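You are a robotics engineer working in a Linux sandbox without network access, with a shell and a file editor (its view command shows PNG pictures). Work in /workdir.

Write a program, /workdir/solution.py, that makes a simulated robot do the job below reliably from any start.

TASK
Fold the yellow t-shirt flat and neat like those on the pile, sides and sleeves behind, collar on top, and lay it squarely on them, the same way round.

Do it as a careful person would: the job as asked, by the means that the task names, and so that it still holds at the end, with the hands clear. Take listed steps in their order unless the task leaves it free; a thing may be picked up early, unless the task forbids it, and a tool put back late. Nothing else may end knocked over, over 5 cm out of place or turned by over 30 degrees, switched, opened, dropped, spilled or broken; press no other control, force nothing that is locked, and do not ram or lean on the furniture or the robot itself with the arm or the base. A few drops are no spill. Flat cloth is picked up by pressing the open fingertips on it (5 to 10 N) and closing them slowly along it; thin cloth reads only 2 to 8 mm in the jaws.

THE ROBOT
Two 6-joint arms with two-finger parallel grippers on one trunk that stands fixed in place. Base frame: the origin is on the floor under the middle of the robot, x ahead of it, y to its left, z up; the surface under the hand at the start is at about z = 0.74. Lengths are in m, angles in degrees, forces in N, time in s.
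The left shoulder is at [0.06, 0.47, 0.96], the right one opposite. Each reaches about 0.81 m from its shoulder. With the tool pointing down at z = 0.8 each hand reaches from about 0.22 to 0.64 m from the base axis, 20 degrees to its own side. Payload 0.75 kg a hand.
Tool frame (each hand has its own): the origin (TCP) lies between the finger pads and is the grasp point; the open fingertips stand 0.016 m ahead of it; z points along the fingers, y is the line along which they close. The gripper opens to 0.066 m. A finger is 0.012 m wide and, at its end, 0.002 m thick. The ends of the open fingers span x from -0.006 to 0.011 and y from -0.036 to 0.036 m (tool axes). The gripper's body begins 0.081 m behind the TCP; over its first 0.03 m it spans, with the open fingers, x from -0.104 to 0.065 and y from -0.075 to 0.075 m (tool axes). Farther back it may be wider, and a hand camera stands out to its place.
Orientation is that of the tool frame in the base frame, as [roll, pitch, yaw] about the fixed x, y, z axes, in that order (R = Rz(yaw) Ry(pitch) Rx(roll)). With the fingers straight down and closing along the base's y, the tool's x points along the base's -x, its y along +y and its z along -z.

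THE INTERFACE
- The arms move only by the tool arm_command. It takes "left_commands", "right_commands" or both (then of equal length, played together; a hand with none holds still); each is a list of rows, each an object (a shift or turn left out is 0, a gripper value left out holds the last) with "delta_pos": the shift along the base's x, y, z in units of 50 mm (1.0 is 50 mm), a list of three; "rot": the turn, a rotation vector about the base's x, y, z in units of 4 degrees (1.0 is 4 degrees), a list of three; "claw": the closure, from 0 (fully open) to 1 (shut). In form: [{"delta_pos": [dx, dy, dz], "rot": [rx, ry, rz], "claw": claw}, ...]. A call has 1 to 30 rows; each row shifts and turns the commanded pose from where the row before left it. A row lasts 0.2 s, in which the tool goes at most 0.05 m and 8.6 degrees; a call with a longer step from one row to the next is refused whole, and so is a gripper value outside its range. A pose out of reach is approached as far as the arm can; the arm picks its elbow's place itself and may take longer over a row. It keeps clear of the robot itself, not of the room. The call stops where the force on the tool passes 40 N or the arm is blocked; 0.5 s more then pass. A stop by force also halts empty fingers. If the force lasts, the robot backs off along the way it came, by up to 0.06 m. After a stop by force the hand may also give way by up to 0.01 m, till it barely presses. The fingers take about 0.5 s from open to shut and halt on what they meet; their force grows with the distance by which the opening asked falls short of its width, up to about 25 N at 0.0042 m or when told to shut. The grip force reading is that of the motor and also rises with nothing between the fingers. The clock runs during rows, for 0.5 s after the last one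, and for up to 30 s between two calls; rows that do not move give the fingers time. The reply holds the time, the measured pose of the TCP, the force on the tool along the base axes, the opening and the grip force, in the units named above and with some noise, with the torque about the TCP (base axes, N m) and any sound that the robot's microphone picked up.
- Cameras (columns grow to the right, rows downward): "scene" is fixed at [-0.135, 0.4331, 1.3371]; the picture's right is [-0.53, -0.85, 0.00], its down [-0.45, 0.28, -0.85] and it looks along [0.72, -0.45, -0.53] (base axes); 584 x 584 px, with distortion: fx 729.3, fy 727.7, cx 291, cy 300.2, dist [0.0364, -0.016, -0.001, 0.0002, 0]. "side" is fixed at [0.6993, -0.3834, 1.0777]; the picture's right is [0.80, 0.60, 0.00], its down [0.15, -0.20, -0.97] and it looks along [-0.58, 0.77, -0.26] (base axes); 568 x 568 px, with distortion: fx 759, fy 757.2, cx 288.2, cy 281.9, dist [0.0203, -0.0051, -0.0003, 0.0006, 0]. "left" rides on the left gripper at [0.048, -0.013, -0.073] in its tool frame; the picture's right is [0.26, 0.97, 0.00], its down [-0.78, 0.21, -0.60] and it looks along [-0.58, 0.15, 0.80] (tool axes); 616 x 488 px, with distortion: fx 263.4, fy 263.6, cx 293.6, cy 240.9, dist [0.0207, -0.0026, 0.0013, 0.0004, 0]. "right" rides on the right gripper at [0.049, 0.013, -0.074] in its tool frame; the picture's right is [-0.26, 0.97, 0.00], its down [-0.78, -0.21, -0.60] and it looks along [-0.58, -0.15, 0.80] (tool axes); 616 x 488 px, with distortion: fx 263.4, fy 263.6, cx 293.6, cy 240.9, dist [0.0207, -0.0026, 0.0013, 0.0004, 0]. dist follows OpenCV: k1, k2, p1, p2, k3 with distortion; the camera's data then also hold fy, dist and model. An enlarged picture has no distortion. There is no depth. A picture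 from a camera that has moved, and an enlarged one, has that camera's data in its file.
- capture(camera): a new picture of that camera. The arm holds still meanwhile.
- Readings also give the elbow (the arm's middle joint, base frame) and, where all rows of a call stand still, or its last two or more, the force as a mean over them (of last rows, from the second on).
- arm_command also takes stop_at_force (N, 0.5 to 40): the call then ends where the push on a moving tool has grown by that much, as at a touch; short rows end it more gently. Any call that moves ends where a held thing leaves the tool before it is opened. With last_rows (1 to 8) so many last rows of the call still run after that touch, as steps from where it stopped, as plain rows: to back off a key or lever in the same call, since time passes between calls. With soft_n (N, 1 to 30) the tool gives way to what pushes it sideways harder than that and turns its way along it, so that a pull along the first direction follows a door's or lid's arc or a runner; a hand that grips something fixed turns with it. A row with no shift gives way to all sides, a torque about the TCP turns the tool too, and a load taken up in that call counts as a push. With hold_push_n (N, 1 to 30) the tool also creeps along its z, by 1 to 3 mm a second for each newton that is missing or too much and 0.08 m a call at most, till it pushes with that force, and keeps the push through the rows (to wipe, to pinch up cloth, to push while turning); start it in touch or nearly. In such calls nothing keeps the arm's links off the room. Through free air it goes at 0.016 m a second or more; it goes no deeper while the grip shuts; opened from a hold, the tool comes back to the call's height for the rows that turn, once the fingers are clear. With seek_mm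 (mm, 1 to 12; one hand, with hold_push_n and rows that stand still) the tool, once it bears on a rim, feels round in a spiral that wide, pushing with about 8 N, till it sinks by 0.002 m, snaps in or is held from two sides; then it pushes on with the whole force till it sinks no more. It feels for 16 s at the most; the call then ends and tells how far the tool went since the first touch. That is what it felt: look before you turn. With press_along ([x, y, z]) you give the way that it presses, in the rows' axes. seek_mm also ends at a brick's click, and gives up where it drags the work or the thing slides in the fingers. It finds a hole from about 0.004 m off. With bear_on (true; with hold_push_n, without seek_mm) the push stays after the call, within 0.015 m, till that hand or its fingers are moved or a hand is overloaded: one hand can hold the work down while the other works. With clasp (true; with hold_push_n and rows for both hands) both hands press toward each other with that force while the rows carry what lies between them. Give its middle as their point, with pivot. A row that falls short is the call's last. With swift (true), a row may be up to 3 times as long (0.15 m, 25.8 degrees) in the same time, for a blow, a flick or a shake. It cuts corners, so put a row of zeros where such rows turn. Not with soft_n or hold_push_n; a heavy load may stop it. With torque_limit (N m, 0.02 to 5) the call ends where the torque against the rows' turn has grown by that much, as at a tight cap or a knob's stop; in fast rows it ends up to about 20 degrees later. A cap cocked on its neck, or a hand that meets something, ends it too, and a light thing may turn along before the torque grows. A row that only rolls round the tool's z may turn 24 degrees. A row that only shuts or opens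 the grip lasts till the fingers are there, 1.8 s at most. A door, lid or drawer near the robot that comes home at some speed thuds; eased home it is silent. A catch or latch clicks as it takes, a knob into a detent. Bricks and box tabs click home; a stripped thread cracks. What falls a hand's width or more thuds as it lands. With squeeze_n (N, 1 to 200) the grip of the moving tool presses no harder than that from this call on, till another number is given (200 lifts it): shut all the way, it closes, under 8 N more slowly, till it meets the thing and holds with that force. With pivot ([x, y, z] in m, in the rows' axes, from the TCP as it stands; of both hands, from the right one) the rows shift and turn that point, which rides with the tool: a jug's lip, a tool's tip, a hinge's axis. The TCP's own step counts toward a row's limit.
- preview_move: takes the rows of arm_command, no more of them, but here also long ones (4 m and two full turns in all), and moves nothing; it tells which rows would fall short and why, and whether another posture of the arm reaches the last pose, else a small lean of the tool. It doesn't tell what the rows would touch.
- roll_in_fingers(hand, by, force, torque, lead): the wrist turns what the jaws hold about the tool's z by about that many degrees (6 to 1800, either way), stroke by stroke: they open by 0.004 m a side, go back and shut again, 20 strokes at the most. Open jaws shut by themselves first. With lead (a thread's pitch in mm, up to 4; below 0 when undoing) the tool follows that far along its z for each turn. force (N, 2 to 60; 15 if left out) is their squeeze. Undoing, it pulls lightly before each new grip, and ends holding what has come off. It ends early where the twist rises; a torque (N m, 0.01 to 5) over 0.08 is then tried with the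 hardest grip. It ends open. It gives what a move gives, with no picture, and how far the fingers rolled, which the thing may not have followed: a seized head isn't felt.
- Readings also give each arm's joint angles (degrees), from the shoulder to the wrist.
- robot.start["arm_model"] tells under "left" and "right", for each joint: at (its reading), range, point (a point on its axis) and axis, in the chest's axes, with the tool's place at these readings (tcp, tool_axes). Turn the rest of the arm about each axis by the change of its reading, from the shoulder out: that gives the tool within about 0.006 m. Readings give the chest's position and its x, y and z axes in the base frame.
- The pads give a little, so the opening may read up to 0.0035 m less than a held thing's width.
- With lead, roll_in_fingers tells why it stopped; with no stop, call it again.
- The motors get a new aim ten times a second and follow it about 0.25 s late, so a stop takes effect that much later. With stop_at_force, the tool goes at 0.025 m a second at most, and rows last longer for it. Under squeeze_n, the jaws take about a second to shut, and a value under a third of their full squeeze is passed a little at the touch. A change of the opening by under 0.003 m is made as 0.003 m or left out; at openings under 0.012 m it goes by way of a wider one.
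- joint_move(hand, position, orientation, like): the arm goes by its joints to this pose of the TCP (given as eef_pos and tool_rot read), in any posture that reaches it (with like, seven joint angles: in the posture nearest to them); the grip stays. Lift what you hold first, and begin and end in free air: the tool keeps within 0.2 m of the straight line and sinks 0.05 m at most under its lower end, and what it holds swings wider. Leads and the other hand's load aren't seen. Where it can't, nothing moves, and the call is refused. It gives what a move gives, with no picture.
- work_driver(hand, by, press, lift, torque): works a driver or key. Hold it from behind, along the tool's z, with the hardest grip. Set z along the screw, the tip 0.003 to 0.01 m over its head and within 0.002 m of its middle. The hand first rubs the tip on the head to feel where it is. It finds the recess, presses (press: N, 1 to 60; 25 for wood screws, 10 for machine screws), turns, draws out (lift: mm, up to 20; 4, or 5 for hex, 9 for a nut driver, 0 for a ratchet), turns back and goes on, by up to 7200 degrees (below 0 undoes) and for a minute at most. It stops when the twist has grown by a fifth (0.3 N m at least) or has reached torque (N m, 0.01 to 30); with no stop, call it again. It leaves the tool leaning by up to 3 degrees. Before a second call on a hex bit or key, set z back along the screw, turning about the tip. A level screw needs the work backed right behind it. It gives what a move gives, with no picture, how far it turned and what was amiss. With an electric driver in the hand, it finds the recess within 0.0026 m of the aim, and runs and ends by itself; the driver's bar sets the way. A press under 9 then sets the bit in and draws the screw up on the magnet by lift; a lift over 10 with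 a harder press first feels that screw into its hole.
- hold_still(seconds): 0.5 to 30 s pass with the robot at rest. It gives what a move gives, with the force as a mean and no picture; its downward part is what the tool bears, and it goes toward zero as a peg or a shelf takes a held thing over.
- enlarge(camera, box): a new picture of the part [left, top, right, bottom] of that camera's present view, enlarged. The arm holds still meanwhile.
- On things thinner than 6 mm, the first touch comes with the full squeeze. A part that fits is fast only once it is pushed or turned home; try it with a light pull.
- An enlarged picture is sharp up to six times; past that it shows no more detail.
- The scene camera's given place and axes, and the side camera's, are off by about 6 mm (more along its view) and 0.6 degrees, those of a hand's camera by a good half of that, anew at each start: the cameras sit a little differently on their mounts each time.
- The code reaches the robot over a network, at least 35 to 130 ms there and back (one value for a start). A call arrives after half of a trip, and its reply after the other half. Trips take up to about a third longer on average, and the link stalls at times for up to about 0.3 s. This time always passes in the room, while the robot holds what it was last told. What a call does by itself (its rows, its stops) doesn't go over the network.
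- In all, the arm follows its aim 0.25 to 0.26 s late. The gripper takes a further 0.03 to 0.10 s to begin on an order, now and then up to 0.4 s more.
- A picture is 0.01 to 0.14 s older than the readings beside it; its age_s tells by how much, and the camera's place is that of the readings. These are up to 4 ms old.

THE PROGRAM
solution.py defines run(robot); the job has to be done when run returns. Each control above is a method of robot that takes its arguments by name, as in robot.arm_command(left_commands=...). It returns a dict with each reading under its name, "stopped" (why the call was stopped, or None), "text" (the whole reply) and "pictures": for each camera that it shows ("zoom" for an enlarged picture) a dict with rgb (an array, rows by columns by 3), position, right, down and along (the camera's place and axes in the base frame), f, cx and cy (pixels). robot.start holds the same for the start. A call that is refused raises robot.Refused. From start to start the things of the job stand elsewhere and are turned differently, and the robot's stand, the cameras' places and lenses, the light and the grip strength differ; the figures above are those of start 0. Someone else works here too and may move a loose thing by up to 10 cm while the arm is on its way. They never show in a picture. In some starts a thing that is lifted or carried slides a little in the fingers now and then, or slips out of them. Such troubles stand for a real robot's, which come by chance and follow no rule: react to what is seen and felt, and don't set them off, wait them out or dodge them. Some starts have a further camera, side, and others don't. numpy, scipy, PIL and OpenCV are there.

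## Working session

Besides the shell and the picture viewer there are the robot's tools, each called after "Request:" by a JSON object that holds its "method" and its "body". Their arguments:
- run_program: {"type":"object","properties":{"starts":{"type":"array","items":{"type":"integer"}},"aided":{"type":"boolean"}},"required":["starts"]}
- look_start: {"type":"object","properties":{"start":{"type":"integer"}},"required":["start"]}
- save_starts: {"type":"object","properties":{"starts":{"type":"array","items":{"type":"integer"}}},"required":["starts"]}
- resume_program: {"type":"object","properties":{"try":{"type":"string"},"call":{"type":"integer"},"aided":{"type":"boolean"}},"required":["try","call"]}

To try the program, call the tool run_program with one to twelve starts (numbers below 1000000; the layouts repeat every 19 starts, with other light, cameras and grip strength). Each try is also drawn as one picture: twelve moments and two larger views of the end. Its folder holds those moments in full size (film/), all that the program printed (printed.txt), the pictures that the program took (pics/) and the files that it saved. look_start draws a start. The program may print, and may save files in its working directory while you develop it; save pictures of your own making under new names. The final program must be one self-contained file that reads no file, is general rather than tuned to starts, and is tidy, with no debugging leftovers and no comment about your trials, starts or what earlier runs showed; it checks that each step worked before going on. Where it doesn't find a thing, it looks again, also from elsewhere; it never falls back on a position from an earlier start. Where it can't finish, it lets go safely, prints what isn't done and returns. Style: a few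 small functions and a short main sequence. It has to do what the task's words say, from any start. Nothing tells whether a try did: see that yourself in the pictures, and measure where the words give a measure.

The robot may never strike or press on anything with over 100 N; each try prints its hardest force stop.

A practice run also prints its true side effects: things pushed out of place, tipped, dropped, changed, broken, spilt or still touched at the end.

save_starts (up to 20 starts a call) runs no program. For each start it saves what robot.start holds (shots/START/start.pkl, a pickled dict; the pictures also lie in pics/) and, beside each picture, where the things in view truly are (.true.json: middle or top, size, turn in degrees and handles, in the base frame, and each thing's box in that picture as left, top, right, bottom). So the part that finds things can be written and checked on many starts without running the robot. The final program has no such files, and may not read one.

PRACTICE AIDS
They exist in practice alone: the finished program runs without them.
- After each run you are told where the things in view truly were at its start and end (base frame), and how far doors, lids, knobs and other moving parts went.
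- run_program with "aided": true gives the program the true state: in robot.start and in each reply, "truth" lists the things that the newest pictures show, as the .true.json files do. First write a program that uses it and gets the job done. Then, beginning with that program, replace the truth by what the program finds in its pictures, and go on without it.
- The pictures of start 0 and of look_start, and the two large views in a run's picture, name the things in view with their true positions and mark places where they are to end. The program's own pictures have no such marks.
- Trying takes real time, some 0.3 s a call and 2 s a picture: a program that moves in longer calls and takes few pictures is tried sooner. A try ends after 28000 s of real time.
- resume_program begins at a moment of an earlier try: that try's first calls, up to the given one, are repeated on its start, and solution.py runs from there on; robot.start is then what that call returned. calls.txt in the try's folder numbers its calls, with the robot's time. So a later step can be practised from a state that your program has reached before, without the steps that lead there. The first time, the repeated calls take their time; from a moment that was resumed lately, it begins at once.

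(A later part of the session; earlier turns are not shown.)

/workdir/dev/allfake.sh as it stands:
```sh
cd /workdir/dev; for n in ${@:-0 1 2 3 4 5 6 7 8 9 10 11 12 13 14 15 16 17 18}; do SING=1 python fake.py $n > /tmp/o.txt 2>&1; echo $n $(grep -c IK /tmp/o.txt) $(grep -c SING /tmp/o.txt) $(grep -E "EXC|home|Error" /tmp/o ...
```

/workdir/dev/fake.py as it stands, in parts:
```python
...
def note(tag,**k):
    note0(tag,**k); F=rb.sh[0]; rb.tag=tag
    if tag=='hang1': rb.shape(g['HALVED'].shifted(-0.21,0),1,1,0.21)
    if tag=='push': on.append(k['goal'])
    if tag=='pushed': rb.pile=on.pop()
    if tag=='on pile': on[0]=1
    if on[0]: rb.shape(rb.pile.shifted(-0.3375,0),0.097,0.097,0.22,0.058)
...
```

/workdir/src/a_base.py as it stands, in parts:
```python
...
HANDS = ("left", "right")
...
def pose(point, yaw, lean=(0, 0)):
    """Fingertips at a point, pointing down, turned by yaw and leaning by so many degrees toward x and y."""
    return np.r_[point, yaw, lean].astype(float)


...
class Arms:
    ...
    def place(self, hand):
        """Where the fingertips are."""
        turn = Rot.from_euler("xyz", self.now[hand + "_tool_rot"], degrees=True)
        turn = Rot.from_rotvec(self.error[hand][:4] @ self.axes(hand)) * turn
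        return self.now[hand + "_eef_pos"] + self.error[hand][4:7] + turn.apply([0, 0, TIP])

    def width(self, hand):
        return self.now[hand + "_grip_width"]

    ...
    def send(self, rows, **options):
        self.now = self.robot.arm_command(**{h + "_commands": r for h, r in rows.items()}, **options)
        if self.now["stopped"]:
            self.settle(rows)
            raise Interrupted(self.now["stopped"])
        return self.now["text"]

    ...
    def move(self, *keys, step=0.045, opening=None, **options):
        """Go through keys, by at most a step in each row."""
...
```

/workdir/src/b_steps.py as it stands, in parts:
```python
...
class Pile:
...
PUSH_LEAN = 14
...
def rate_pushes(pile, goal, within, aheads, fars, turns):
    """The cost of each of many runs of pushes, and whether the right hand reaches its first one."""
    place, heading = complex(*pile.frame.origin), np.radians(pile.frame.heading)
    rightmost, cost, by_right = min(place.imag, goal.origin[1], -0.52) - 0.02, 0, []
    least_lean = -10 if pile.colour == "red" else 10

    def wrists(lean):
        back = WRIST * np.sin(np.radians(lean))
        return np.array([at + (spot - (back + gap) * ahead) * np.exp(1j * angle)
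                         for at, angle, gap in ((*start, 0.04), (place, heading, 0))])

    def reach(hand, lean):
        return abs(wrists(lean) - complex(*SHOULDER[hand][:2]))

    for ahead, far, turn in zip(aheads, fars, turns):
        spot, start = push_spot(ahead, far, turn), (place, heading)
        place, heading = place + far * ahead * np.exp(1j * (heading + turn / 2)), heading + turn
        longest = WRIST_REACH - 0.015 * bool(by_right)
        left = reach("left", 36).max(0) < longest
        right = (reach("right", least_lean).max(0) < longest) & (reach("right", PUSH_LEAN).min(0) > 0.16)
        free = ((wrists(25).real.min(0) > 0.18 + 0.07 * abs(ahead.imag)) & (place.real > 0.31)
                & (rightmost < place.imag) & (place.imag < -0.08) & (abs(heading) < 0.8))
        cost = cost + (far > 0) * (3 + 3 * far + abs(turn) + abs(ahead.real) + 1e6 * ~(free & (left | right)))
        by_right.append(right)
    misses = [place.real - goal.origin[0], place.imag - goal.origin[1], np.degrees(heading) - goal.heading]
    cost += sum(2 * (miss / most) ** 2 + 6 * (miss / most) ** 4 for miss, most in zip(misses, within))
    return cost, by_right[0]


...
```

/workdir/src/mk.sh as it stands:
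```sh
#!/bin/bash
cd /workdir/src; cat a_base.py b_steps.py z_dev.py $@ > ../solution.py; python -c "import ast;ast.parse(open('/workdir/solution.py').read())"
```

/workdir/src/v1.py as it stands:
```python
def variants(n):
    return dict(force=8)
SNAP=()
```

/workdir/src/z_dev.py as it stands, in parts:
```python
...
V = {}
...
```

```bash
cd /workdir; python dev/pushes.py 044 | tail -70; cat dev/pushes.py
```

```text
   R(0,1) 0.26/ -4 T0: 0 3 7 8 8 9 10 10 l14 | err [(-2, 4, 2), (0, 7, 2)]
   R(0,1) 0.12/-29 T0: 6 1 3 9 9 l14 | err [(1, -1, 1), (-1, -6, 1)]
   --
   L(0,-1) 0.09/+26 T8: 6 7 5 5 l23 | err [(7, 15, -1), (9, 19, -2)]
   R(0,-1) 0.31/ +5 T-1: 1 3 7 8 9 12 13 7 6 l14 | err [(-2, -5, -3), (-1, 4, -4)]
== 112 (17)
   R(0,1) 0.07/+21 T4: 1 10 13 l14 | err [(-1, 0, 5), (-1, -8, 2)]
   R(0,1) 0.21/-60 T4: 0 3 7 10 12 9 l14 | err [(12, -3, -2), (7, -4, -3)]
   --
   R(0,1) 0.04/ +7 T2: 4 4 4 l14 | err [(5, 4, 1), (1, -7, 0)]
   L(0,-1) 0.10/+26 T7: 5 6 6 4 l23 | err [(5, 5, -2), (5, 7, -3)]
   R(0,-1) 0.22/ +3 T3: -0 2 5 5 8 11 12 l14 | err [(5, 11, -3), (5, 16, -3)]
== 113 (18)
   R(0,-1) 0.18/+49 T1: 5 5 6 6 6 6 l14 | err [(9, 8, 3), (7, 5, 0)]
   R(0,1) 0.24/ +4 T1: 1 6 6 6 6 7 7 l14 | err [(-8, -1, 6), (-1, -8, 2)]
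   R(0,1) 0.20/-57 T6: 0 5 8 10 9 16 l14 | err [(2, 0, 3), (0, -13, 3)]
   --
   L(0,-1) 0.10/+29 T10: 5 5 4 4 l28 | err [(2, 7, 0), (5, 9, -1)]
   R(0,-1) 0.11/-17 T5: 1 1 5 5 l14 | err [(2, 2, 0), (3, -1, -1)]
   R(1,0) 0.14/-19 T4: 3 4 6 5 5 l14 | err [(5, 11, 5), (3, 11, 5)]
== 114 (0)
   R(-1,0) 0.14/ -2 T0: 0 6 2 8 11 l14 | err [(-11, -6, 2), (-4, -7, 0)]
   R(0,1) 0.24/-19 T2: 6 3 3 6 9 8 9 l14 | err [(0, -1, 2), (5, -7, 1)]
   --
   L(0,-1) 0.12/+34 T4: 6 1 7 6 l31 | err [(9, 16, -2), (19, 19, -2)]
   R(0,-1) 0.15/ -6 T2: 0 2 7 8 11 l14 | err [(4, 2, -2), (15, 8, -2)]
   R(1,0) 0.08/ -8 T1: 5 5 6 6 l14 | err [(-1, 1, 2), (2, 1, 2)]
== 115 (1)
   R(0,1) 0.15/+37 T7: 4 9 10 10 11 l14 | err [(-11, -7, 5), (-9, -13, 3)]
   R(0,1) 0.21/-60 T7: 1 5 8 10 12 10 9 l14 | err [(10, 1, 1), (8, -3, 2)]
   --
   L(0,-1) 0.13/+38 T6: 5 -0 4 14 5 l38 | err [(12, 3, 0), (11, 12, -4)]
   R(0,-1) 0.22/-14 T6: 1 2 6 6 8 9 9 l14 | err [(4, -2, 1), (7, 5, -3)]
== 116 (2)
   R(0,1) 0.35/-25 T0: 1 6 8 10 12 13 8 8 10 9 l14 | err [(1, -3, 1), (0, -9, 1)]
   R(0,1) 0.09/ -4 T-1: 5 6 6 6 l14 | err [(5, -5, 1), (4, -10, 1)]
   --
   L(0,-1) 0.09/ +2 T12: 6 8 12 12 l37 | err [(20, 7, -1), (19, 2, -1)]
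   R(0,-1) 0.35/+16 T-2: 0 5 9 12 16 7 8 9 12 14 l14 | err [(12, 0, -3), (13, 1, -3)]
== 117 (3)
   R(0,1) 0.17/+40 T-0: 7 6 6 6 6 5 l14 | err [(5, 4, 3), (6, -3, 2)]
   R(0,1) 0.18/-45 T-1: 6 2 4 5 8 12 l14 | err [(4, -5, 2)]
   --
   L(0,-1) 0.14/+39 T10: 4 4 5 4 1 l38 | err [(11, 15, -1), (12, 10, -1)]
   R(0,-1) 0.23/-38 T-1: 0 2 6 8 9 10 13 l14 | err [(9, -3, -2), (10, -4, -2)]
== 118 (4)
   R(-1,0) 0.07/ +2 T2: 2 3 1 l14 | err [(-13, -15, 2), (-9, -12, -1)]
   R(0,1) 0.27/-55 T5: 0 5 8 10 10 10 15 6 l14 | err [(18, -10, -4), (19, -13, -2)]
   --
   R(0,1) 0.04/+13 T4: 4 4 4 l14 | err [(4, 1, 0), (7, -10, 1)]
   L(0,-1) 0.14/+39 T10: 5 3 6 11 14 l36 | err [(13, 11, 0), (15, 15, -3)]
   R(0,-1) 0.13/ -3 T4: -0 2 5 6 7 l14 | err [(12, 6, 0), (15, 11, -2)]
== 119 (5)
   R(0,1) 0.20/+21 T4: 1 3 4 6 7 8 l14 | err [(-3, 3, 3), (-2, -4, 1)]
   R(0,1) 0.19/-55 T4: 0 4 8 9 9 14 l14 | err [(7, -3, 0), (4, -8, 1)]
   --
   L(0,-1) 0.13/+37 T8: 6 4 7 9 9 l37 | err [(19, 9, -1), (19, 13, -4)]
   R(0,-1) 0.27/ -5 T1: 1 2 5 7 8 10 13 12 l14 | err [(2, 10, -1), (2, 17, -3)]
== 120 (6)
   R(-1,0) 0.14/ +1 T2: 7 1 5 8 10 l14 | err [(-13, -4, 1), (-9, -3, -1)]
   R(0,1) 0.35/ -7 T4: 6 3 5 6 8 7 7 8 8 8 l14 | err [(-2, 1, 2), (2, -6, 1)]
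   --
   L(0,-1) 0.13/+38 T5: 7 7 10 14 !!row 1  40 N #165 [[0.338, -0.142, 0.762]] | err [(8, 27, -5), (16, 31, -6)]
   R(0,-1) 0.14/ +0 T4: 0 3 7 8 10 l14 | err [(5, 3, -2), (12, 10, -3)]
   R(0,-1) 0.13/-30 T3: 1 4 12 13 1 l14 | err [(-1, 7, -2), (5, 6, -2)]
== 121 (7)
   R(0,1) 0.20/-25 T2: 5 3 4 7 9 9 l14 | err [(-4, 3, 3), (-7, -2, 2)]
   --
   L(0,-1) 0.07/ +9 T4: 7 6 6 l18 | err [(5, 4, -2), (4, -3, -3)]
   R(0,-1) 0.14/+12 T0: -0 5 8 13 5 l14 | err [(7, 0, -2), (8, 2, -3)]
import sys,glob,re,numpy as np
for r in sorted(glob.glob('/workdir/runs/'+sys.argv[1]+'_*'),key=lambda p:int(p.split('start')[1])):
    if len(sys.argv)>2 and r.split('start')[1] not in sys.argv[2].split(','): continue
    L=open(r+'/log.txt').read().split('\n'); n=int(r.split('start')[1]); print('==',n,'(%d)'%(n%19)); cur=None; meas=None
    for l in L:
        if ' push:' in l:
            m=re.search(r'hand=(\S+) ahead=(\S+) far=(\S+) aside=\S+ turn=(\S+) goal=\((.*)\)',l); goal=np.array(m[5].split(),float); a=eval(m[2])
            cur='%s(%d,%d) %.2f/%+3.0f'%('L' if m[1]=='1.0' else 'R',a[0],a[1],float(m[3]),float(m[4]))
        elif cur and ' z0:' in l: z0=float(l.split('z=')[1]); cur+=' T%.0f:'%(1000*z0)
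        elif cur and ' z:' in l: cur+=' %.0f'%(1000*(float(re.search(r'z=(\S+)',l)[1])-z0))
        elif cur and ' pushed' in l: cur+=' %.0f l%.0f'%(1000*(eval(re.search(r'miss=(\S+)',l)[1])[2]-z0),float(l.split('lean=')[1]))
        elif 'NOTE' in l:
            t=' !!'+re.sub(r'\(.*hand\): (the force on the tool passed its limit at)?','',l[8:]).replace('stopped in ','')[:90]
            if cur: cur+=t
            else: print('  ',t)
        elif 'again:' in l and not cur: print('  ',l[:120])
        elif re.search(r' (pile|result): shirt',l): meas=np.array(re.search(r'shirt=\((.*)\)',l)[1].split(),float)
        elif cur and 'PILE' in l:
            P=eval(l[8:]) or [(meas[:2],meas[2])]; print('  ',cur,'| err',[(round(1000*(p[0][0]-goal[0])),round(1000*(p[0][1]-goal[1])),round(p[1]-goal[2])) for p in P]); cur=None
        elif ' on pile' in l: print('   --')
```

```bash
cd /workdir; for r in 043 044; do python dev/pushes.py $r | grep -E "^   L\("; done | sort -k2 | cut -c1-150; grep -B1 -A12 "push: hand=1.0" runs/044_start118/log.txt | cut -c1-150; sed -n 160,168p runs/044_start120/calls.txt | cut -c1-400
```

```text
   L(0,-1) 0.07/ +5 T9: 4 6 11 l38 | err [(11, 12, -2), (9, 5, -3)]
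   L(0,-1) 0.07/ +9 T4: 7 6 6 l18 | err [(5, 4, -2), (4, -3, -3)]
   L(0,-1) 0.08/ +7 T6: 6 6 6 5 l22 | err [(1, -1, -2), (-2, -5, -3)]
   L(0,-1) 0.08/+16 T5: 6 6 5 6 l24 | err [(2, 9, -1), (9, 4, -2)]
   L(0,-1) 0.08/+22 T6: 7 7 5 5 l21 | err [(5, 7, -2), (5, 5, -3)]
   L(0,-1) 0.08/+24 T8: 5 6 5 5 l23 | err [(7, 14, 0), (9, 20, -1)]
   L(0,-1) 0.09/ +1 T5: 6 5 5 6 l38 | err [(-1, 13, -4), (-5, 9, -4)]
   L(0,-1) 0.09/ +2 T12: 6 8 12 12 l37 | err [(20, 7, -1), (19, 2, -1)]
   L(0,-1) 0.09/ +4 T16: 6 8 11 12 l37 | err [(16, 4, -1), (15, -1, -2)]
   L(0,-1) 0.09/+24 T1: 6 5 4 4 l20 | err [(1, 2, -2), (4, 6, -2)]
   L(0,-1) 0.09/+26 T8: 6 7 5 5 l23 | err [(7, 15, -1), (9, 19, -2)]
   L(0,-1) 0.10/ +3 T14: 7 8 11 13 l37 | err [(9, 7, 0), (9, 4, -2)]
   L(0,-1) 0.10/+26 T7: 5 6 6 4 l23 | err [(5, 5, -2), (5, 7, -3)]
   L(0,-1) 0.10/+27 T8: 6 6 4 4 l23 | err [(9, 9, -2), (17, 10, -2)]
   L(0,-1) 0.10/+29 T10: 5 5 4 4 l28 | err [(2, 7, 0), (5, 9, -1)]
   L(0,-1) 0.12/+34 T4: 6 1 7 6 l31 | err [(9, 16, -2), (19, 19, -2)]
   L(0,-1) 0.12/+35 T3: 6 6 4 5 5 l30 | err [(10, 11, -1), (10, 6, -2)]
   L(0,-1) 0.13/+37 T6: 6 7 11 !!row 3  40 N #181 [[0.32, -0.12, 0.771]] | err [(10, 44, -8), (18, 47, -10)]
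   L(0,-1) 0.13/+37 T8: 6 4 7 9 9 l37 | err [(19, 9, -1), (19, 13, -4)]
   L(0,-1) 0.13/+38 T5: 7 7 10 14 !!row 1  40 N #165 [[0.338, -0.142, 0.762]] | err [(8, 27, -5), (16, 31, -6)]
   L(0,-1) 0.13/+38 T6: 5 -0 4 14 5 l38 | err [(12, 3, 0), (11, 12, -4)]
   L(0,-1) 0.13/+38 T6: 8 5 9 12 -3 l38 | err [(22, 8, 5), (18, 9, 1)]
   L(0,-1) 0.14/+39 T10: 4 4 5 4 1 l38 | err [(11, 15, -1), (12, 10, -1)]
   L(0,-1) 0.14/+39 T10: 5 3 6 11 14 l36 | err [(13, 11, 0), (15, 15, -3)]
#164 t192 plan: cost=7.5101 arcs=[[-0.0,-1.0,0.1388,39.3466],[-0.0,-1.0,0.1311,0.1476]]
#165 t194 push: hand=1.0 ahead=[-0.0,-1.0] far=0.1388 aside=0.0 turn=39.3466 goal=(0.450 -0.226 26.1)
#171 t203 z0: z=0.0099
#173 t205 z: z=0.0153 lag=0.0058 f=[-4.0,2.0,3.0]
#174 t206 z: z=0.0132 lag=0.0084 f=[2.0,-1.0,-1.0]
#175 t207 z: z=0.0156 lag=0.0082 f=[-3.0,5.0,3.0]
#176 t209 z: z=0.0209 lag=0.0034 f=[-4.0,10.0,7.0]
#177 t210 pushed: miss=[0.0026,0.0027,0.0235] lean=36.0
#185 t218 result: shirt=(0.454 -0.233 29.3) length=0.2328 width=0.192
   TRUE [[0.524,-0.168,0.783],[0.536,-0.212,0.785]] gap 0.046 sl [[0.454,-0.188,0.791],[0.497,-0.239,0.782]] neck [0.555,-0.183,0.783] top 0.813
   PILE [([0.463, -0.215], 26.0), ([0.465, -0.211], 23.0)]
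#185 t218 plan: cost=3.7625 arcs=[[-0.0,-1.0,0.1293,-2.9761]]
#185 t218 push: hand=-1.0 ahead=[-0.0,-1.0] far=0.1293 aside=0.0 turn=-2.9761 goal=(0.515 -0.339 24.5)
#190 t226 z0: z=0.0044
160 191.4 s arm_command
161 192.6 s arm_command
162 193.8 s arm_command
163 194.7 s arm_command
164 195.5 s arm_command
165 196.5 s arm_command
166 200.4 s arm_command
167 202.0 s arm_command
168 202.1 s capture
```

```bash
cd /workdir; bash dev/allfake.sh > /tmp/f36.txt; sed -i 's/reach("left", 36)/reach("left", 29)/' src/b_steps.py; bash src/mk.sh v1.py; bash dev/allfake.sh > /tmp/f29.txt; cat /tmp/f36.txt; echo; cat /tmp/f29.txt
```

```text
0 0 13 home miss [-0.001 0.004] 4 R(-1,0)0.14/-4 R(0,1)0.23/-11 | L(0,-1)0.10/24 R(0,-1)0.14/2 R(1,0)0.09/-6
1 0 0 home miss [-0.006 0. ] 2 R(0,1)0.14/38 R(0,1)0.20/-49 | L(0,-1)0.12/35 R(0,-1)0.12/4 R(0,-1)0.10/-24
2 0 0 home miss [0.001 0.002] -2 R(0,1)0.09/-8 R(0,1)0.34/-15 | L(0,-1)0.09/4 R(0,-1)0.35/17
3 0 0 home miss [-0.007 0.001] 4 R(0,1)0.15/43 R(0,1)0.19/-42 | L(0,-1)0.13/39 R(0,-1)0.21/-36
4 0 0 home miss [-0.008 -0.004] 3 R(0,1)0.04/12 R(0,1)0.19/-50 | L(0,-1)0.11/33 R(0,-1)0.12/6
5 0 0 home miss [-0.013 -0.005] 8 R(0,1)0.19/24 R(0,1)0.20/-50 | L(0,-1)0.12/36 R(0,-1)0.27/-2
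6 0 0 home miss [-0.014 -0.002] 9 R(-1,0)0.14/1 R(0,1)0.33/-0 | L(0,-1)0.12/37 R(0,-1)0.24/-29
7 0 0 home miss [-0.002 0.001] -1 R(0,1)0.20/-24 | L(0,-1)0.06/9 R(0,-1)0.13/14
8 0 0 home miss [0.001 0.001] -2 R(0,1)0.17/-49 R(0,1)0.08/-0 | L(0,-1)0.06/0 R(0,-1)0.19/47
9 0 0 home miss [-0.004 0.001] 3 R(0,1)0.24/6 R(0,1)0.12/-29 | L(0,-1)0.09/26 R(0,-1)0.27/-0
10 0 0 home miss [-0.002 0.001] -1 R(0,1)0.28/-27 | L(0,-1)0.06/7 R(0,-1)0.21/19
11 0 0 home miss [-0.005 -0.001] 0 R(0,1)0.02/7 R(0,1)0.16/-40 | L(0,-1)0.11/32 R(0,-1)0.07/0
12 0 0 home miss [-0.001 0.001] -1 R(0,1)0.35/-37 | L(0,-1)0.07/8 R(0,-1)0.27/27
13 0 0 home miss [-0.004 0.001] 3 R(0,1)0.17/31 R(0,1)0.16/-39 | L(0,-1)0.12/37 R(0,-1)0.20/-27
14 0 0 home miss [-0.015 -0.001] 8 R(-1,0)0.11/9 R(0,1)0.29/-2 | L(0,-1)0.13/39 R(0,-1)0.18/-38
15 0 0 home miss [-0.006 0.001] 2 R(0,1)0.19/40 R(0,1)0.20/-50 | L(0,-1)0.12/35 R(0,-1)0.18/0 R(0,-1)0.09/-23
16 0 0 home miss [-0.001 0.001] -1 R(0,1)0.26/-0 R(0,1)0.11/-27 | L(0,-1)0.09/26 R(0,-1)0.28/0
17 0 0 home miss [-0.011 -0.005] 6 R(0,1)0.07/22 R(0,1)0.20/-51 | L(0,-1)0.12/35 R(0,-1)0.16/-0
18 0 0 home miss [-0.001 0.004] -1 R(0,-1)0.15/4 R(-1,0)0.19/2 R(0,1)0.32/-0 | L(0,-1)0.12/35 R(0,-1)0.08/-19 R(0,1)0.02/-5 R(1,0)0.14/-16

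0 0 11 home miss [-0.002 0.002] 1 R(-1,0)0.14/-4 R(0,1)0.23/-10 | L(0,-1)0.10/26 R(0,-1)0.14/-0 R(1,0)0.08/-9
1 0 0 home miss [-0.004 0. ] 0 R(0,1)0.14/37 R(0,1)0.20/-49 | L(0,-1)0.10/30 R(0,-1)0.31/-1 R(0,1)0.07/-17
2 0 0 home miss [0.005 0.007] -5 R(0,1)0.09/-8 R(0,1)0.34/-15 | L(0,-1)0.09/7 R(0,-1)0.35/10
3 0 0 home miss [-0.014 -0.001] 8 R(0,1)0.15/43 R(0,1)0.20/-42 | L(0,-1)0.11/34 R(0,-1)0.23/-27
4 0 0 home miss [-0.011 -0.005] 5 R(0,1)0.04/12 R(0,1)0.19/-50 | L(0,-1)0.09/28 R(0,-1)0.14/14
5 0 0 home miss [-0.005 -0. ] 2 R(0,1)0.19/24 R(0,1)0.20/-50 | L(0,-1)0.10/30 R(0,-1)0.21/14 R(0,-1)0.07/-17
6 0 0 home miss [-0.006 0.001] 3 R(-1,0)0.14/1 R(0,1)0.33/-0 | L(0,-1)0.10/31 R(0,-1)0.12/4 R(0,-1)0.13/-33
7 0 0 home miss [-0.002 0.001] -1 R(0,1)0.20/-24 | L(0,-1)0.06/8 R(0,-1)0.13/15
8 0 0 home miss [0.004 0.002] -4 R(0,1)0.17/-49 R(0,1)0.08/-0 | L(0,-1)0.07/3 R(0,-1)0.18/42
9 0 0 home miss [-0.004 0.001] 3 R(0,1)0.24/6 R(0,1)0.12/-29 | L(0,-1)0.09/26 R(0,-1)0.27/-0
10 0 0 home miss [-0.002 0.001] -1 R(0,1)0.28/-27 | L(0,-1)0.07/8 R(0,-1)0.20/18
11 0 0 home miss [-0.005 -0. ] 0 R(0,1)0.02/7 R(0,1)0.15/-39 | L(0,-1)0.11/31 R(0,-1)0.07/0
12 0 0 home miss [-0.001 0.001] -1 R(0,1)0.35/-37 | L(0,-1)0.06/8 R(0,-1)0.28/28
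13 0 0 home miss [-0.008 0. ] 5 R(0,1)0.17/31 R(0,1)0.16/-39 | L(0,-1)0.11/34 R(0,-1)0.22/-21
14 0 0 home miss [-0.003 0.001] 0 R(-1,0)0.11/9 R(0,1)0.29/-3 | L(0,-1)0.07/21 R(0,-1)0.34/-0 R(0,1)0.09/-27
15 0 0 home miss [-0.004 0.001] 2 R(0,1)0.19/40 R(0,1)0.20/-50 | L(0,-1)0.07/20 R(0,-1)0.18/24 R(0,-1)0.14/-34
16 0 0 home miss [-0.001 0.001] 0 R(0,1)0.26/-0 R(0,1)0.11/-27 | L(0,-1)0.09/27 R(0,-1)0.28/0
17 0 0 home miss [-0.015 -0.008] 8 R(0,1)0.07/22 R(0,1)0.20/-51 | L(0,-1)0.10/29 R(0,-1)0.18/7
18 0 0 home miss [0.001 0.007] -3 R(0,-1)0.14/3 R(-1,0)0.18/3 R(0,1)0.32/-0 | L(0,-1)0.09/26 R(0,-1)0.16/-7 R(0,1)0.06/-7 R(0,1)0.02/-5 R(1,0)0.14/-14
```

```bash
cd /workdir; python - <<'E'
s=open('src/b_steps.py').read()
old=s[s.index('        left = reach("left", 29)'):s.index('        by_right.append(right)')]
new='''        left, at_ease = (reach("left", lean).max(0) < longest for lean in (36, 29))
        right = (reach("right", least_lean).max(0) < longest) & (reach("right", PUSH_LEAN).min(0) > 0.16)
        free = ((wrists(25).real.min(0) > 0.18 + 0.07 * abs(ahead.imag)) & (place.real > 0.31)
                & (rightmost < place.imag) & (place.imag < -0.08) & (abs(heading) < 0.8))
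        effort = 3 + 3 * far + abs(turn) + abs(ahead.real) + 6 * ~(at_ease | right)
        cost = cost + (far > 0) * (effort + 1e6 * ~(free & (left | right)))
'''
open('src/b_steps.py','w').write(s.replace(old,new))
E
cat > src/inj.py <<'E'
# failure injection
def variants(n): return dict(n=n)
SNAP=()
_carry=carry; CN=[0]
def carry(arms,*keys,step=0.03):
    CN[0]+=1; n=V['n']
    plan={0:(1,'left',0.3),1:(1,'right',1),2:(3,'left',0.3),3:(4,'right',1),4:(2,'left',1),5:(3,'right',0.6)}.get(n)
    if plan and plan[0]==CN[0]:
        _,h,part=plan
        arms.move({k: arms.pose[k]+(keys[0][k]-arms.pose[k])*part for k in keys[0]},step=step)
        arms.send({h:[{'claw':0.5},{},{},{},{'delta_pos':[0,0,0.4]},{},{'claw':1},{},{'delta_pos':[0,0,-0.4]}]})
        note('slipped',w=[arms.width(k) for k in HANDS])
    _carry(arms,*keys,step=step)
E
bash src/mk.sh v1.py; bash dev/allfake.sh 1 3 6 14 18; bash src/mk.sh inj.py
```

```text
1 0 0 home miss [-0.005 0. ] 0 R(0,1)0.14/37 R(0,1)0.20/-49 | L(0,-1)0.10/30 R(0,-1)0.32/-0 R(0,1)0.07/-17
3 0 0 home miss [-0.012 -0. ] 7 R(-1,0)0.11/5 R(0,1)0.33/-3 | L(0,-1)0.11/33 R(0,-1)0.23/-28
6 0 0 home miss [-0.006 0.001] 3 R(-1,0)0.14/1 R(0,1)0.33/-0 | L(0,-1)0.10/28 R(0,-1)0.12/8 R(0,-1)0.14/-36
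14 0 0 home miss [-0.004 0.001] 0 R(-1,0)0.11/9 R(0,1)0.29/-2 | L(0,-1)0.11/28 R(0,-1)0.28/-16 R(0,1)0.07/-18
18 0 0 home miss [-0.005 -0.003] -2 R(0,-1)0.15/2 R(-1,0)0.18/3 R(0,1)0.32/0 | L(0,-1)0.11/27 R(0,-1)0.10/-22 R(0,1)0.03/-3 R(1,0)0.15/-9
```

Request:
{"method": "run_program", "body": {"starts": [0,1,2,3,4,5], "aided": true}}

```text
start 0: the program ran to its end; ended at 75 s after 68 calls; force stops 0; side effects: none; picture: runs/045_start0/film.png
truly, at the start (base frame, m): yellow t-shirt middle [0.449, 0.121, 0.742], its own corners (two of the hem, then the upper outer ends) [[0.229, 0.302, 0.742], [0.207, -0.03, 0.742], [0.547, -0.139, 0.743], [0.58, 0.365, 0.743]], the middle of its top edge [0.652, 0.107, 0.742], 100% lying open
truly, at the end (base frame, m): yellow t-shirt middle [0.553, 0.01, 0.758], its own corners (two of the hem, then the upper outer ends) [[0.368, -0.011, 0.742], [0.518, -0.107, 0.751], [0.582, -0.043, 0.749], [0.544, 0.222, 0.743]], the middle of its top edge [0.656, -0.02, 0.742], 43% lying open; folded red t-shirt middle [0.517, -0.366, 0.771], turned -92.0 degrees; folded teal t-shirt middle [0.515, -0.365, 0.75], turned -95.0 degrees
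Not done: fold in half (the yellow t-shirt doesn't lie open and flat).
Not done: the yellow t-shirt doesn't lie neatly folded on the pile.

start 1: the program ran to its end; ended at 75 s after 69 calls; force stops 0; side effects: none; picture: runs/045_start1/film.png
truly, at the start (base frame, m): yellow t-shirt middle [0.471, 0.036, 0.742], its own corners (two of the hem, then the upper outer ends) [[0.315, 0.274, 0.742], [0.195, -0.036, 0.742], [0.487, -0.241, 0.743], [0.669, 0.23, 0.743]], the middle of its top edge [0.66, -0.038, 0.742], 100% lying open; folded red t-shirt middle [0.488, -0.464, 0.771], turned -95.0 degrees; folded teal t-shirt middle [0.486, -0.466, 0.75], turned -98.0 degrees
truly, at the end (base frame, m): yellow t-shirt middle [0.547, 0.199, 0.766], its own corners (two of the hem, then the upper outer ends) [[0.529, 0.244, 0.745], [0.407, 0.186, 0.743], [0.515, -0.007, 0.742], [0.554, 0.287, 0.765]], the middle of its top edge [0.667, 0.21, 0.746], 34% lying open; folded red t-shirt middle [0.488, -0.464, 0.771], turned -95.0 degrees; folded teal t-shirt middle [0.486, -0.466, 0.75], turned -98.0 degrees
Not done: fold in half (the yellow t-shirt doesn't lie open and flat).
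Not done: the yellow t-shirt doesn't lie neatly folded on the pile.

start 2: the program ran to its end; ended at 264 s after 247 calls; force stops 0; side effects: none; picture: runs/045_start2/film.png
truly, at the start (base frame, m): yellow t-shirt middle [0.457, -0.081, 0.742], its own corners (two of the hem, then the upper outer ends) [[0.254, 0.119, 0.742], [0.203, -0.21, 0.742], [0.532, -0.348, 0.743], [0.609, 0.151, 0.743]], the middle of its top edge [0.658, -0.112, 0.742], 100% lying open; folded red t-shirt middle [0.335, -0.563, 0.771], turned -84.0 degrees; folded teal t-shirt middle [0.335, -0.556, 0.75], turned -86.0 degrees
truly, at the end (base frame, m): yellow t-shirt middle [0.389, -0.657, 0.782], its own corners (two of the hem, then the upper outer ends) [[0.484, -0.651, 0.742], [0.414, -0.68, 0.767], [0.405, -0.664, 0.753], [0.444, -0.615, 0.783]], the middle of its top edge [0.463, -0.666, 0.753], 19% lying open; folded red t-shirt middle [0.338, -0.56, 0.771], turned -87.0 degrees; folded teal t-shirt middle [0.342, -0.557, 0.75], turned -87.0 degrees
Not done: fold onto pile (the yellow t-shirt doesn't lie flat and folded in half).
Not done: the yellow t-shirt doesn't lie neatly folded on the pile.

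start 3: the program ran to its end; ended at 244 s after 223 calls; force stops 0; side effects: none; picture: runs/045_start3/film.png
truly, at the start (base frame, m): yellow t-shirt middle [0.473, 0.047, 0.742], its own corners (two of the hem, then the upper outer ends) [[0.234, 0.202, 0.742], [0.25, -0.13, 0.742], [0.6, -0.199, 0.743], [0.575, 0.305, 0.743]], the middle of its top edge [0.676, 0.057, 0.742], 100% lying open; folded red t-shirt middle [0.419, -0.474, 0.771], turned -108.0 degrees; folded teal t-shirt middle [0.417, -0.47, 0.75], turned -110.0 degrees
truly, at the end (base frame, m): yellow t-shirt middle [0.277, -0.192, 0.765], its own corners (two of the hem, then the upper outer ends) [[0.271, -0.287, 0.75], [0.323, -0.211, 0.746], [0.314, -0.247, 0.764], [0.158, -0.306, 0.741]], the middle of its top edge [0.322, -0.133, 0.741], 22% lying open; folded red t-shirt middle [0.416, -0.477, 0.771], turned -112.0 degrees; folded teal t-shirt middle [0.415, -0.474, 0.75], turned -111.0 degrees
Not done: fold onto pile (the yellow t-shirt doesn't lie flat and folded in half).
Not done: the yellow t-shirt doesn't lie neatly folded on the pile.

start 4: the program ran to its end; ended at 70 s after 70 calls; force stops 0; side effects: none; picture: runs/045_start4/film.png
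truly, at the start (base frame, m): yellow t-shirt middle [0.452, 0.077, 0.742], its own corners (two of the hem, then the upper outer ends) [[0.234, 0.26, 0.742], [0.209, -0.072, 0.742], [0.548, -0.184, 0.743], [0.585, 0.32, 0.743]], the middle of its top edge [0.654, 0.061, 0.742], 100% lying open
truly, at the end (base frame, m): yellow t-shirt middle [0.466, 0.05, 0.754], its own corners (two of the hem, then the upper outer ends) [[0.531, 0.199, 0.742], [0.482, -0.088, 0.744], [0.453, -0.133, 0.742], [0.567, 0.259, 0.743]], the middle of its top edge [0.558, 0.018, 0.742], 43% lying open; folded red t-shirt middle [0.516, -0.344, 0.771], turned -63.0 degrees; folded teal t-shirt middle [0.512, -0.345, 0.75], turned -66.0 degrees
Not done: fold in half (the yellow t-shirt doesn't lie open and flat).
Not done: the yellow t-shirt doesn't lie neatly folded on the pile.

start 5: the program ran to its end; ended at 241 s after 206 calls; force stops 0; side effects: none; picture: runs/045_start5/film.png
truly, at the start (base frame, m): yellow t-shirt middle [0.461, -0.064, 0.742], its own corners (two of the hem, then the upper outer ends) [[0.253, 0.131, 0.742], [0.21, -0.199, 0.742], [0.542, -0.329, 0.743], [0.607, 0.171, 0.743]], the middle of its top edge [0.662, -0.09, 0.742], 100% lying open
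truly, at the end (base frame, m): yellow t-shirt middle [0.279, -0.305, 0.766], its own corners (two of the hem, then the upper outer ends) [[0.319, -0.286, 0.742], [0.311, -0.327, 0.759], [0.252, -0.296, 0.744], [0.25, -0.251, 0.741]], the middle of its top edge [0.374, -0.34, 0.743], 21% lying open; folded red t-shirt middle [0.527, -0.495, 0.771], turned -84.0 degrees; folded teal t-shirt middle [0.525, -0.491, 0.75], turned -83.0 degrees
Not done: fold onto pile (the yellow t-shirt doesn't lie flat and folded in half).
Not done: the yellow t-shirt doesn't lie neatly folded on the pile.
```

View /workdir/runs/045_start0/film.png

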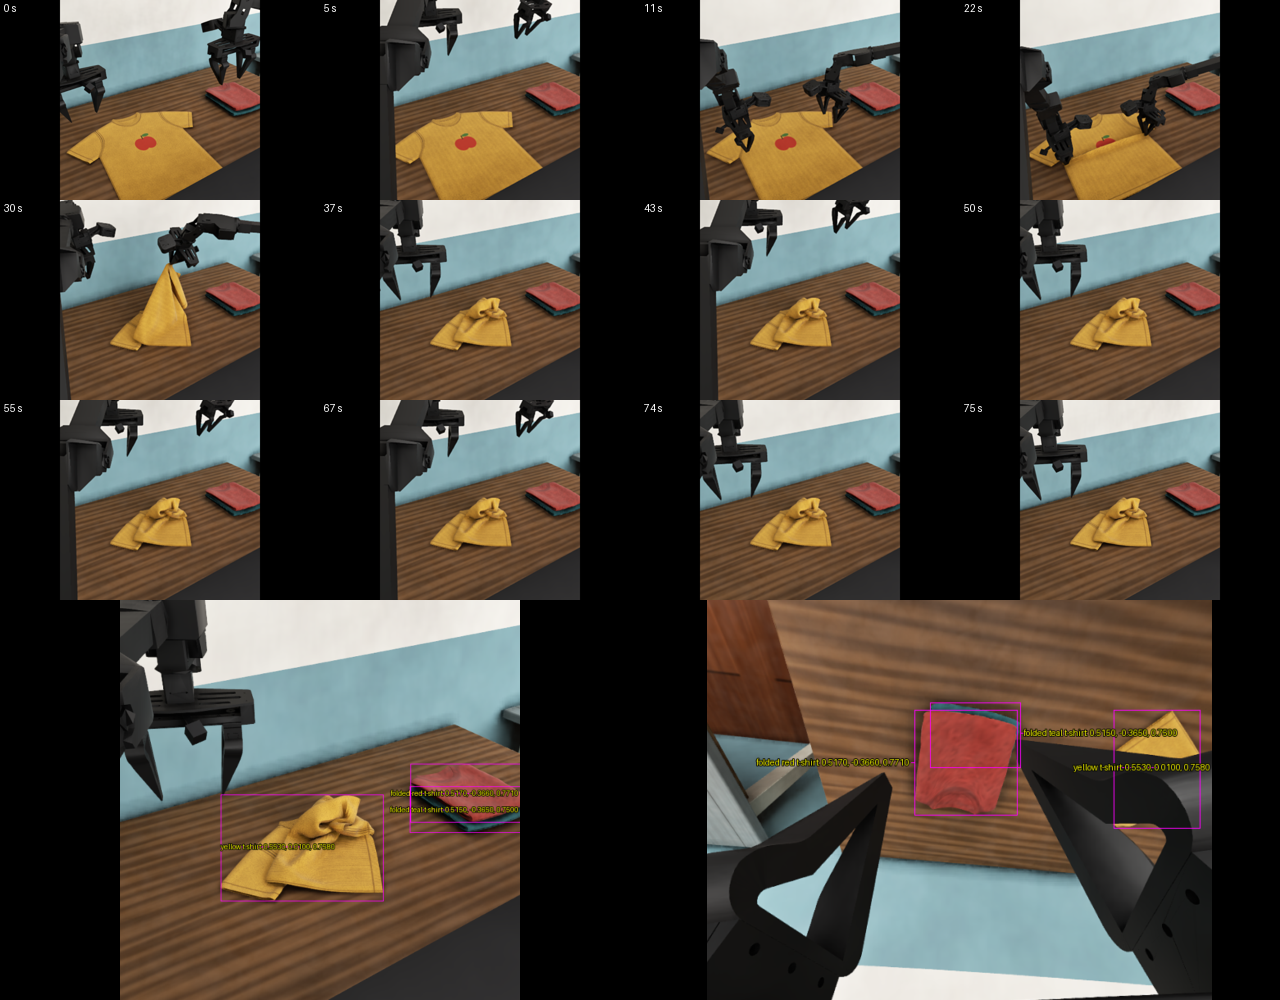

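```bash
cd /workdir; for n in 0 2 4; do echo == $n; grep -vE " z0?:|PILE|TRUE|plan|pushed|ERR" runs/045_start$n/log.txt | cut -c1-170; done; echo; grep -vE " z0?:|PILE|TRUE|plan|pushed|ERR" runs/031_start10/log.txt | cut -c1-200 | head -30
```

```text
== 0
V {'n': 0}
#12 t8 open: shirt=(0.220 0.135 -4.0) misfit=0.0018
#21 t22 pinch: widths=[0.0067,0.0064] miss=[[0.0027,0.0,0.0011],[0.005,0.0035,0.0]]
#23 t27 slipped: w=[0.0,0.0034]
#24 t30 again: the cloth slipped from the fingers:
#40 t46 open: shirt=(0.328 -0.178 26.7) misfit=0.0815
#40 t46 again: the yellow t-shirt doesn't lie open and flat:
#53 t58 open: shirt=(0.327 -0.158 24.8) misfit=0.0828
#53 t58 again: the yellow t-shirt doesn't lie open and flat:
#66 t70 open: shirt=(0.332 -0.151 24.8) misfit=0.0812
#66 t70 again: the yellow t-shirt doesn't lie open and flat:
Not done: fold in half (the yellow t-shirt doesn't lie open and flat).
Not done: the yellow t-shirt doesn't lie neatly folded on the pile.
wall 296
== 2
V {'n': 2}
#12 t8 open: shirt=(0.227 -0.045 -7.9) misfit=0.0017
#21 t18 pinch: widths=[0.0033,0.0032] miss=[[0.0052,-0.002,0.0014],[0.0025,0.0007,-0.0016]]
#22 t21 hang1: widths=[0.0032,0.0031] z=[0.9811,0.9958]
#23 t24 laid: widths=[0.0032,0.0031]
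#34 t32 half: shirt=(0.098 0.091 1.7) fold=0.209 misfit=0.0135
#54 t54 half: shirt=(0.392 0.481 -80.0) fold=0.2103 misfit=0.0118
#61 t60 pile: shirt=(0.339 -0.560 8.2) length=0.2185 width=0.1799
#61 t60 push: hand=-1.0 ahead=[0.0,1.0] far=0.35 aside=0.0 turn=-24.3434 goal=(0.363 -0.211 -16.2)
#88 t89 pile: shirt=(0.361 -0.210 -14.0) length=0.2213 width=0.1801
#88 t89 push: hand=-1.0 ahead=[0.0,1.0] far=0.0933 aside=0.0 turn=-3.9212 goal=(0.386 -0.120 -17.9)
#107 t109 pile: shirt=(0.384 -0.118 -15.4) length=0.2213 width=0.1808
#116 t114 half: shirt=(0.392 0.482 -80.0) fold=0.2109 misfit=0.0128
#127 t127 pinch: widths=[0.0049,0.0052] miss=[[0.0016,0.0006,-0.0001],[0.0036,0.0081,-0.0032]]
#129 t132 slipped: w=[0.0,0.0051]
#130 t136 again: the cloth slipped from the fingers:
#143 t149 half: shirt=(0.172 -0.466 21.1) fold=0.243 misfit=0.0351
   NOTE left hand out of reach, approached as far as the arm can: row 9 (row 9: joint 2 at its end (1 is at the shoulder); short by 0.011 m and 1.0 degrees) #144 [[0.447,
#146 t153 again: the yellow t-shirt has been moved:
#156 t161 half: shirt=(0.765 -0.115 -188.8) fold=0.2248 misfit=0.0337
   NOTE right hand out of reach, approached as far as the arm can: row 20 (row 20: joint 6 at its end (1 is at the shoulder); short by 0.009 m and 6.0 degrees) #157 [[0.5
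   NOTE right hand out of reach, approached as far as the arm can: row 1 (row 1: joint 6 at its end (1 is at the shoulder); short by 0.007 m and 4.0 degrees) #161 [[0.528
   NOTE right hand out of reach, approached as far as the arm can: row 1 (row 1: joint 6 at its end (1 is at the shoulder); short by 0.024 m and 3.0 degrees) #162 [[0.545
   NOTE right hand out of reach, approached as far as the arm can: row 1 (row 1: joint 6 at its end (1 is at the shoulder); short by 0.03 m and 3.0 degrees) #163 [[0.556,
   NOTE right hand out of reach, approached as far as the arm can: row 4 (row 4: joint 6 at its end (1 is at the shoulder); short by 0.0 m and 0.0 degrees) #164 [[0.544, 
   NOTE right hand out of reach, approached as far as the arm can: row 2 (row 2: joint 6 at its end (1 is at the shoulder); short by 0.0 m and 0.0 degrees) #165 [[0.544, 
   NOTE right hand out of reach, approached as far as the arm can: row 2 (row 2: joint 6 at its end (1 is at the shoulder); short by 0.0 m and 0.0 degrees) #166 [[0.544, 
   NOTE right hand out of reach, approached as far as the arm can: row 2 (row 2: joint 6 at its end (1 is at the shoulder); short by 0.0 m and 0.0 degrees) #167 [[0.546, 
   NOTE right hand out of reach, approached as far as the arm can: row 2 (row 2: joint 6 at its end (1 is at the shoulder); short by 0.0 m and 0.0 degrees) #168 [[0.546, 
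#169 t177 pinch: widths=[0.0,0.0] miss=[[0.015,0.0361,0.162],[0.0393,-0.0521,0.1321]]
   NOTE right hand out of reach, approached as far as the arm can: row 1 (row 1: joint 6 at its end (1 is at the shoulder); short by 0.008 m and 5.0 degrees) #170 [[0.546
   NOTE right hand out of reach, approached as far as the arm can: row 2 (row 2: joint 6 at its end (1 is at the shoulder); short by 0.0 m and 0.0 degrees) #173 [[0.547, 
   NOTE right hand out of reach, approached as far as the arm can: row 2 (row 2: joint 6 at its end (1 is at the shoulder); short by 0.0 m and 0.0 degrees) #174 [[0.547, 
   NOTE right hand out of reach, approached as far as the arm can: row 2 (row 2: joint 6 at its end (1 is at the shoulder); short by 0.0 m and 0.0 degrees) #175 [[0.548, 
#176 t185 pinch: widths=[0.0,0.0] miss=[[0.0165,0.0369,0.1225],[0.0413,-0.0464,0.0926]]
   NOTE right hand out of reach, approached as far as the arm can: row 1 (row 1: joint 6 at its end (1 is at the shoulder); short by 0.006 m and 5.0 degrees) #177 [[0.546
   NOTE the right wrist leant on something, up to 27 N #180 [[0.537, 0.04, 0.859], [0.43, -0.014, 0.827]]
   NOTE stopped in row 1 (right hand): the arm was blocked (hand on the other arm); the commanded pose is now the measured one #180 [[0.537, 0.04, 0.859], [0.43, -0.014, 
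#180 t190 again: stopped in row 1 (right hand): the arm was blocked (hand on the other arm); the commanded pose is now the measured one:
   NOTE left hand out of reach, approached as far as the arm can: row 1 (row 1: the arm would meet the other arm; short by 0.023 m and 2.0 degrees) #181 [[0.535, 0.04, 0.
   NOTE right hand out of reach, approached as far as the arm can: row 1 (row 1: joint 6 at its end (1 is at the shoulder); short by 0.021 m and 2.0 degrees) #181 [[0.535
   NOTE left hand out of reach, approached as far as the arm can: row 1 (row 1: the arm would meet the other arm; short by 0.009 m and 5.0 degrees) #182 [[0.533, 0.042, 0
   NOTE right hand out of reach, approached as far as the arm can: row 1 (row 1: the arm is stretched; short by 0.022 m and 6.0 degrees) #188 [[0.387, 0.199, 1.122], [0.4
#190 t197 half: shirt=(0.091 -0.174 -28.6) fold=0.225 misfit=0.0679
#190 t197 again: the yellow t-shirt doesn't lie flat and folded in half:
Not done: fold onto pile (the yellow t-shirt doesn't lie flat and folded in half).
#197 t205 pile: shirt=(0.386 -0.117 -13.3) length=0.2231 width=0.1746
#197 t205 push: hand=-1.0 ahead=[-0.0,-1.0] far=0.35 aside=0.0 turn=10.2059 goal=(0.335 -0.463 -3.1)
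#227 t239 pile: shirt=(0.338 -0.461 -3.7) length=0.222 width=0.1742
#227 t239 push: hand=-1.0 ahead=[-0.0,-1.0] far=0.0987 aside=0.0 turn=10.4417 goal=(0.341 -0.559 6.7)
#246 t262 pile: shirt=(0.339 -0.555 6.2) length=0.22 width=0.1737
Not done: the yellow t-shirt doesn't lie neatly folded on the pile.
wall 807
== 4
V {'n': 4}
#12 t7 open: shirt=(0.214 0.089 -4.1) misfit=0.0017
#22 t18 pinch: widths=[0.0033,0.0026] miss=[[0.0047,-0.0029,-0.001],[0.0028,0.0019,-0.0015]]
#23 t20 hang1: widths=[0.0033,0.0022] z=[0.9985,0.993]
#25 t25 slipped: w=[0.0,0.0022]
#26 t28 again: the cloth slipped from the fingers:
#42 t42 open: shirt=(0.495 -0.155 34.4) misfit=0.0656
#42 t42 again: the yellow t-shirt doesn't lie open and flat:
#55 t54 open: shirt=(0.181 0.212 -26.5) misfit=0.1215
#55 t54 again: the yellow t-shirt doesn't lie open and flat:
#68 t65 open: shirt=(0.466 -0.141 34.0) misfit=0.0732
#68 t65 again: the yellow t-shirt doesn't lie open and flat:
Not done: fold in half (the yellow t-shirt doesn't lie open and flat).
Not done: the yellow t-shirt doesn't lie neatly folded on the pile.
wall 232

V {'lean': 14, 'touch': 6, 'gain': (0.5, 0.5, 0.8), 'pat': True, 'bite': 0.05, 'shift': 0.02, 'skew': 0.015, 'y': -0.125, 'du': 0.009, 'inward': {'left': 14, 'right': -6}}
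   LAG [ 1. -1. -2.] -0.1
#12 t7 open: shirt=(0.194 0.102 4.1) misfit=0.0019 error=0.0029
#22 t20 pinch: widths=[0.0031,0.002] miss=[[0.0006,-0.0012,0.0007],[0.0042,0.0033,-0.001]]
   NOTE stopped in row 10 (right hand): the held thing left the tool; the commanded pose is now the measured one #23 [[0.564, 0.254, 1.018], [0.558, -0.053, 0.993]]
Traceback (most recent call last):
  File "solution.py", line 729, in run
    try: (dev_run if 'dev_run' in globals() else _run)(robot)
         ~~~~~~~~~~~~~~~~~~~~~~~~~~~~~~~~~~~~~~~~~~~~~^^^^^^^
  File "solution.py", line 643, in run
    fold_in_half(arms)
    ~~~~~~~~~~~~^^^^^^
  File "solution.py", line 605, in fold_in_half
    arms.move(key(shirt, MIDDLE + 0.03, 0.13), key(HALVED, 0.24, 0.27), step=0.04)
    ~~~~~~~~~^^^^^^^^^^^^^^^^^^^^^^^^^^^^^^^^^^^^^^^^^^^^^^^^^^^^^^^^^^^^^^^^^^^^^
  File "solution.py", line 158, in move
    self.send({h: r[i:i + 30] for h, r in rows.items()}, **options)
    ~~~~~~~~~^^^^^^^^^^^^^^^^^^^^^^^^^^^^^^^^^^^^^^^^^^^^^^^^^^^^^^
  File "solution.py", line 137, in send
    raise Interrupted(self.now["stopped"] or "a pose was out of reach")
<run_path>.Interrupted: stopped in row 10 (right hand): the held thing left the tool; the commanded pose is now the measured one

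wall 198
```

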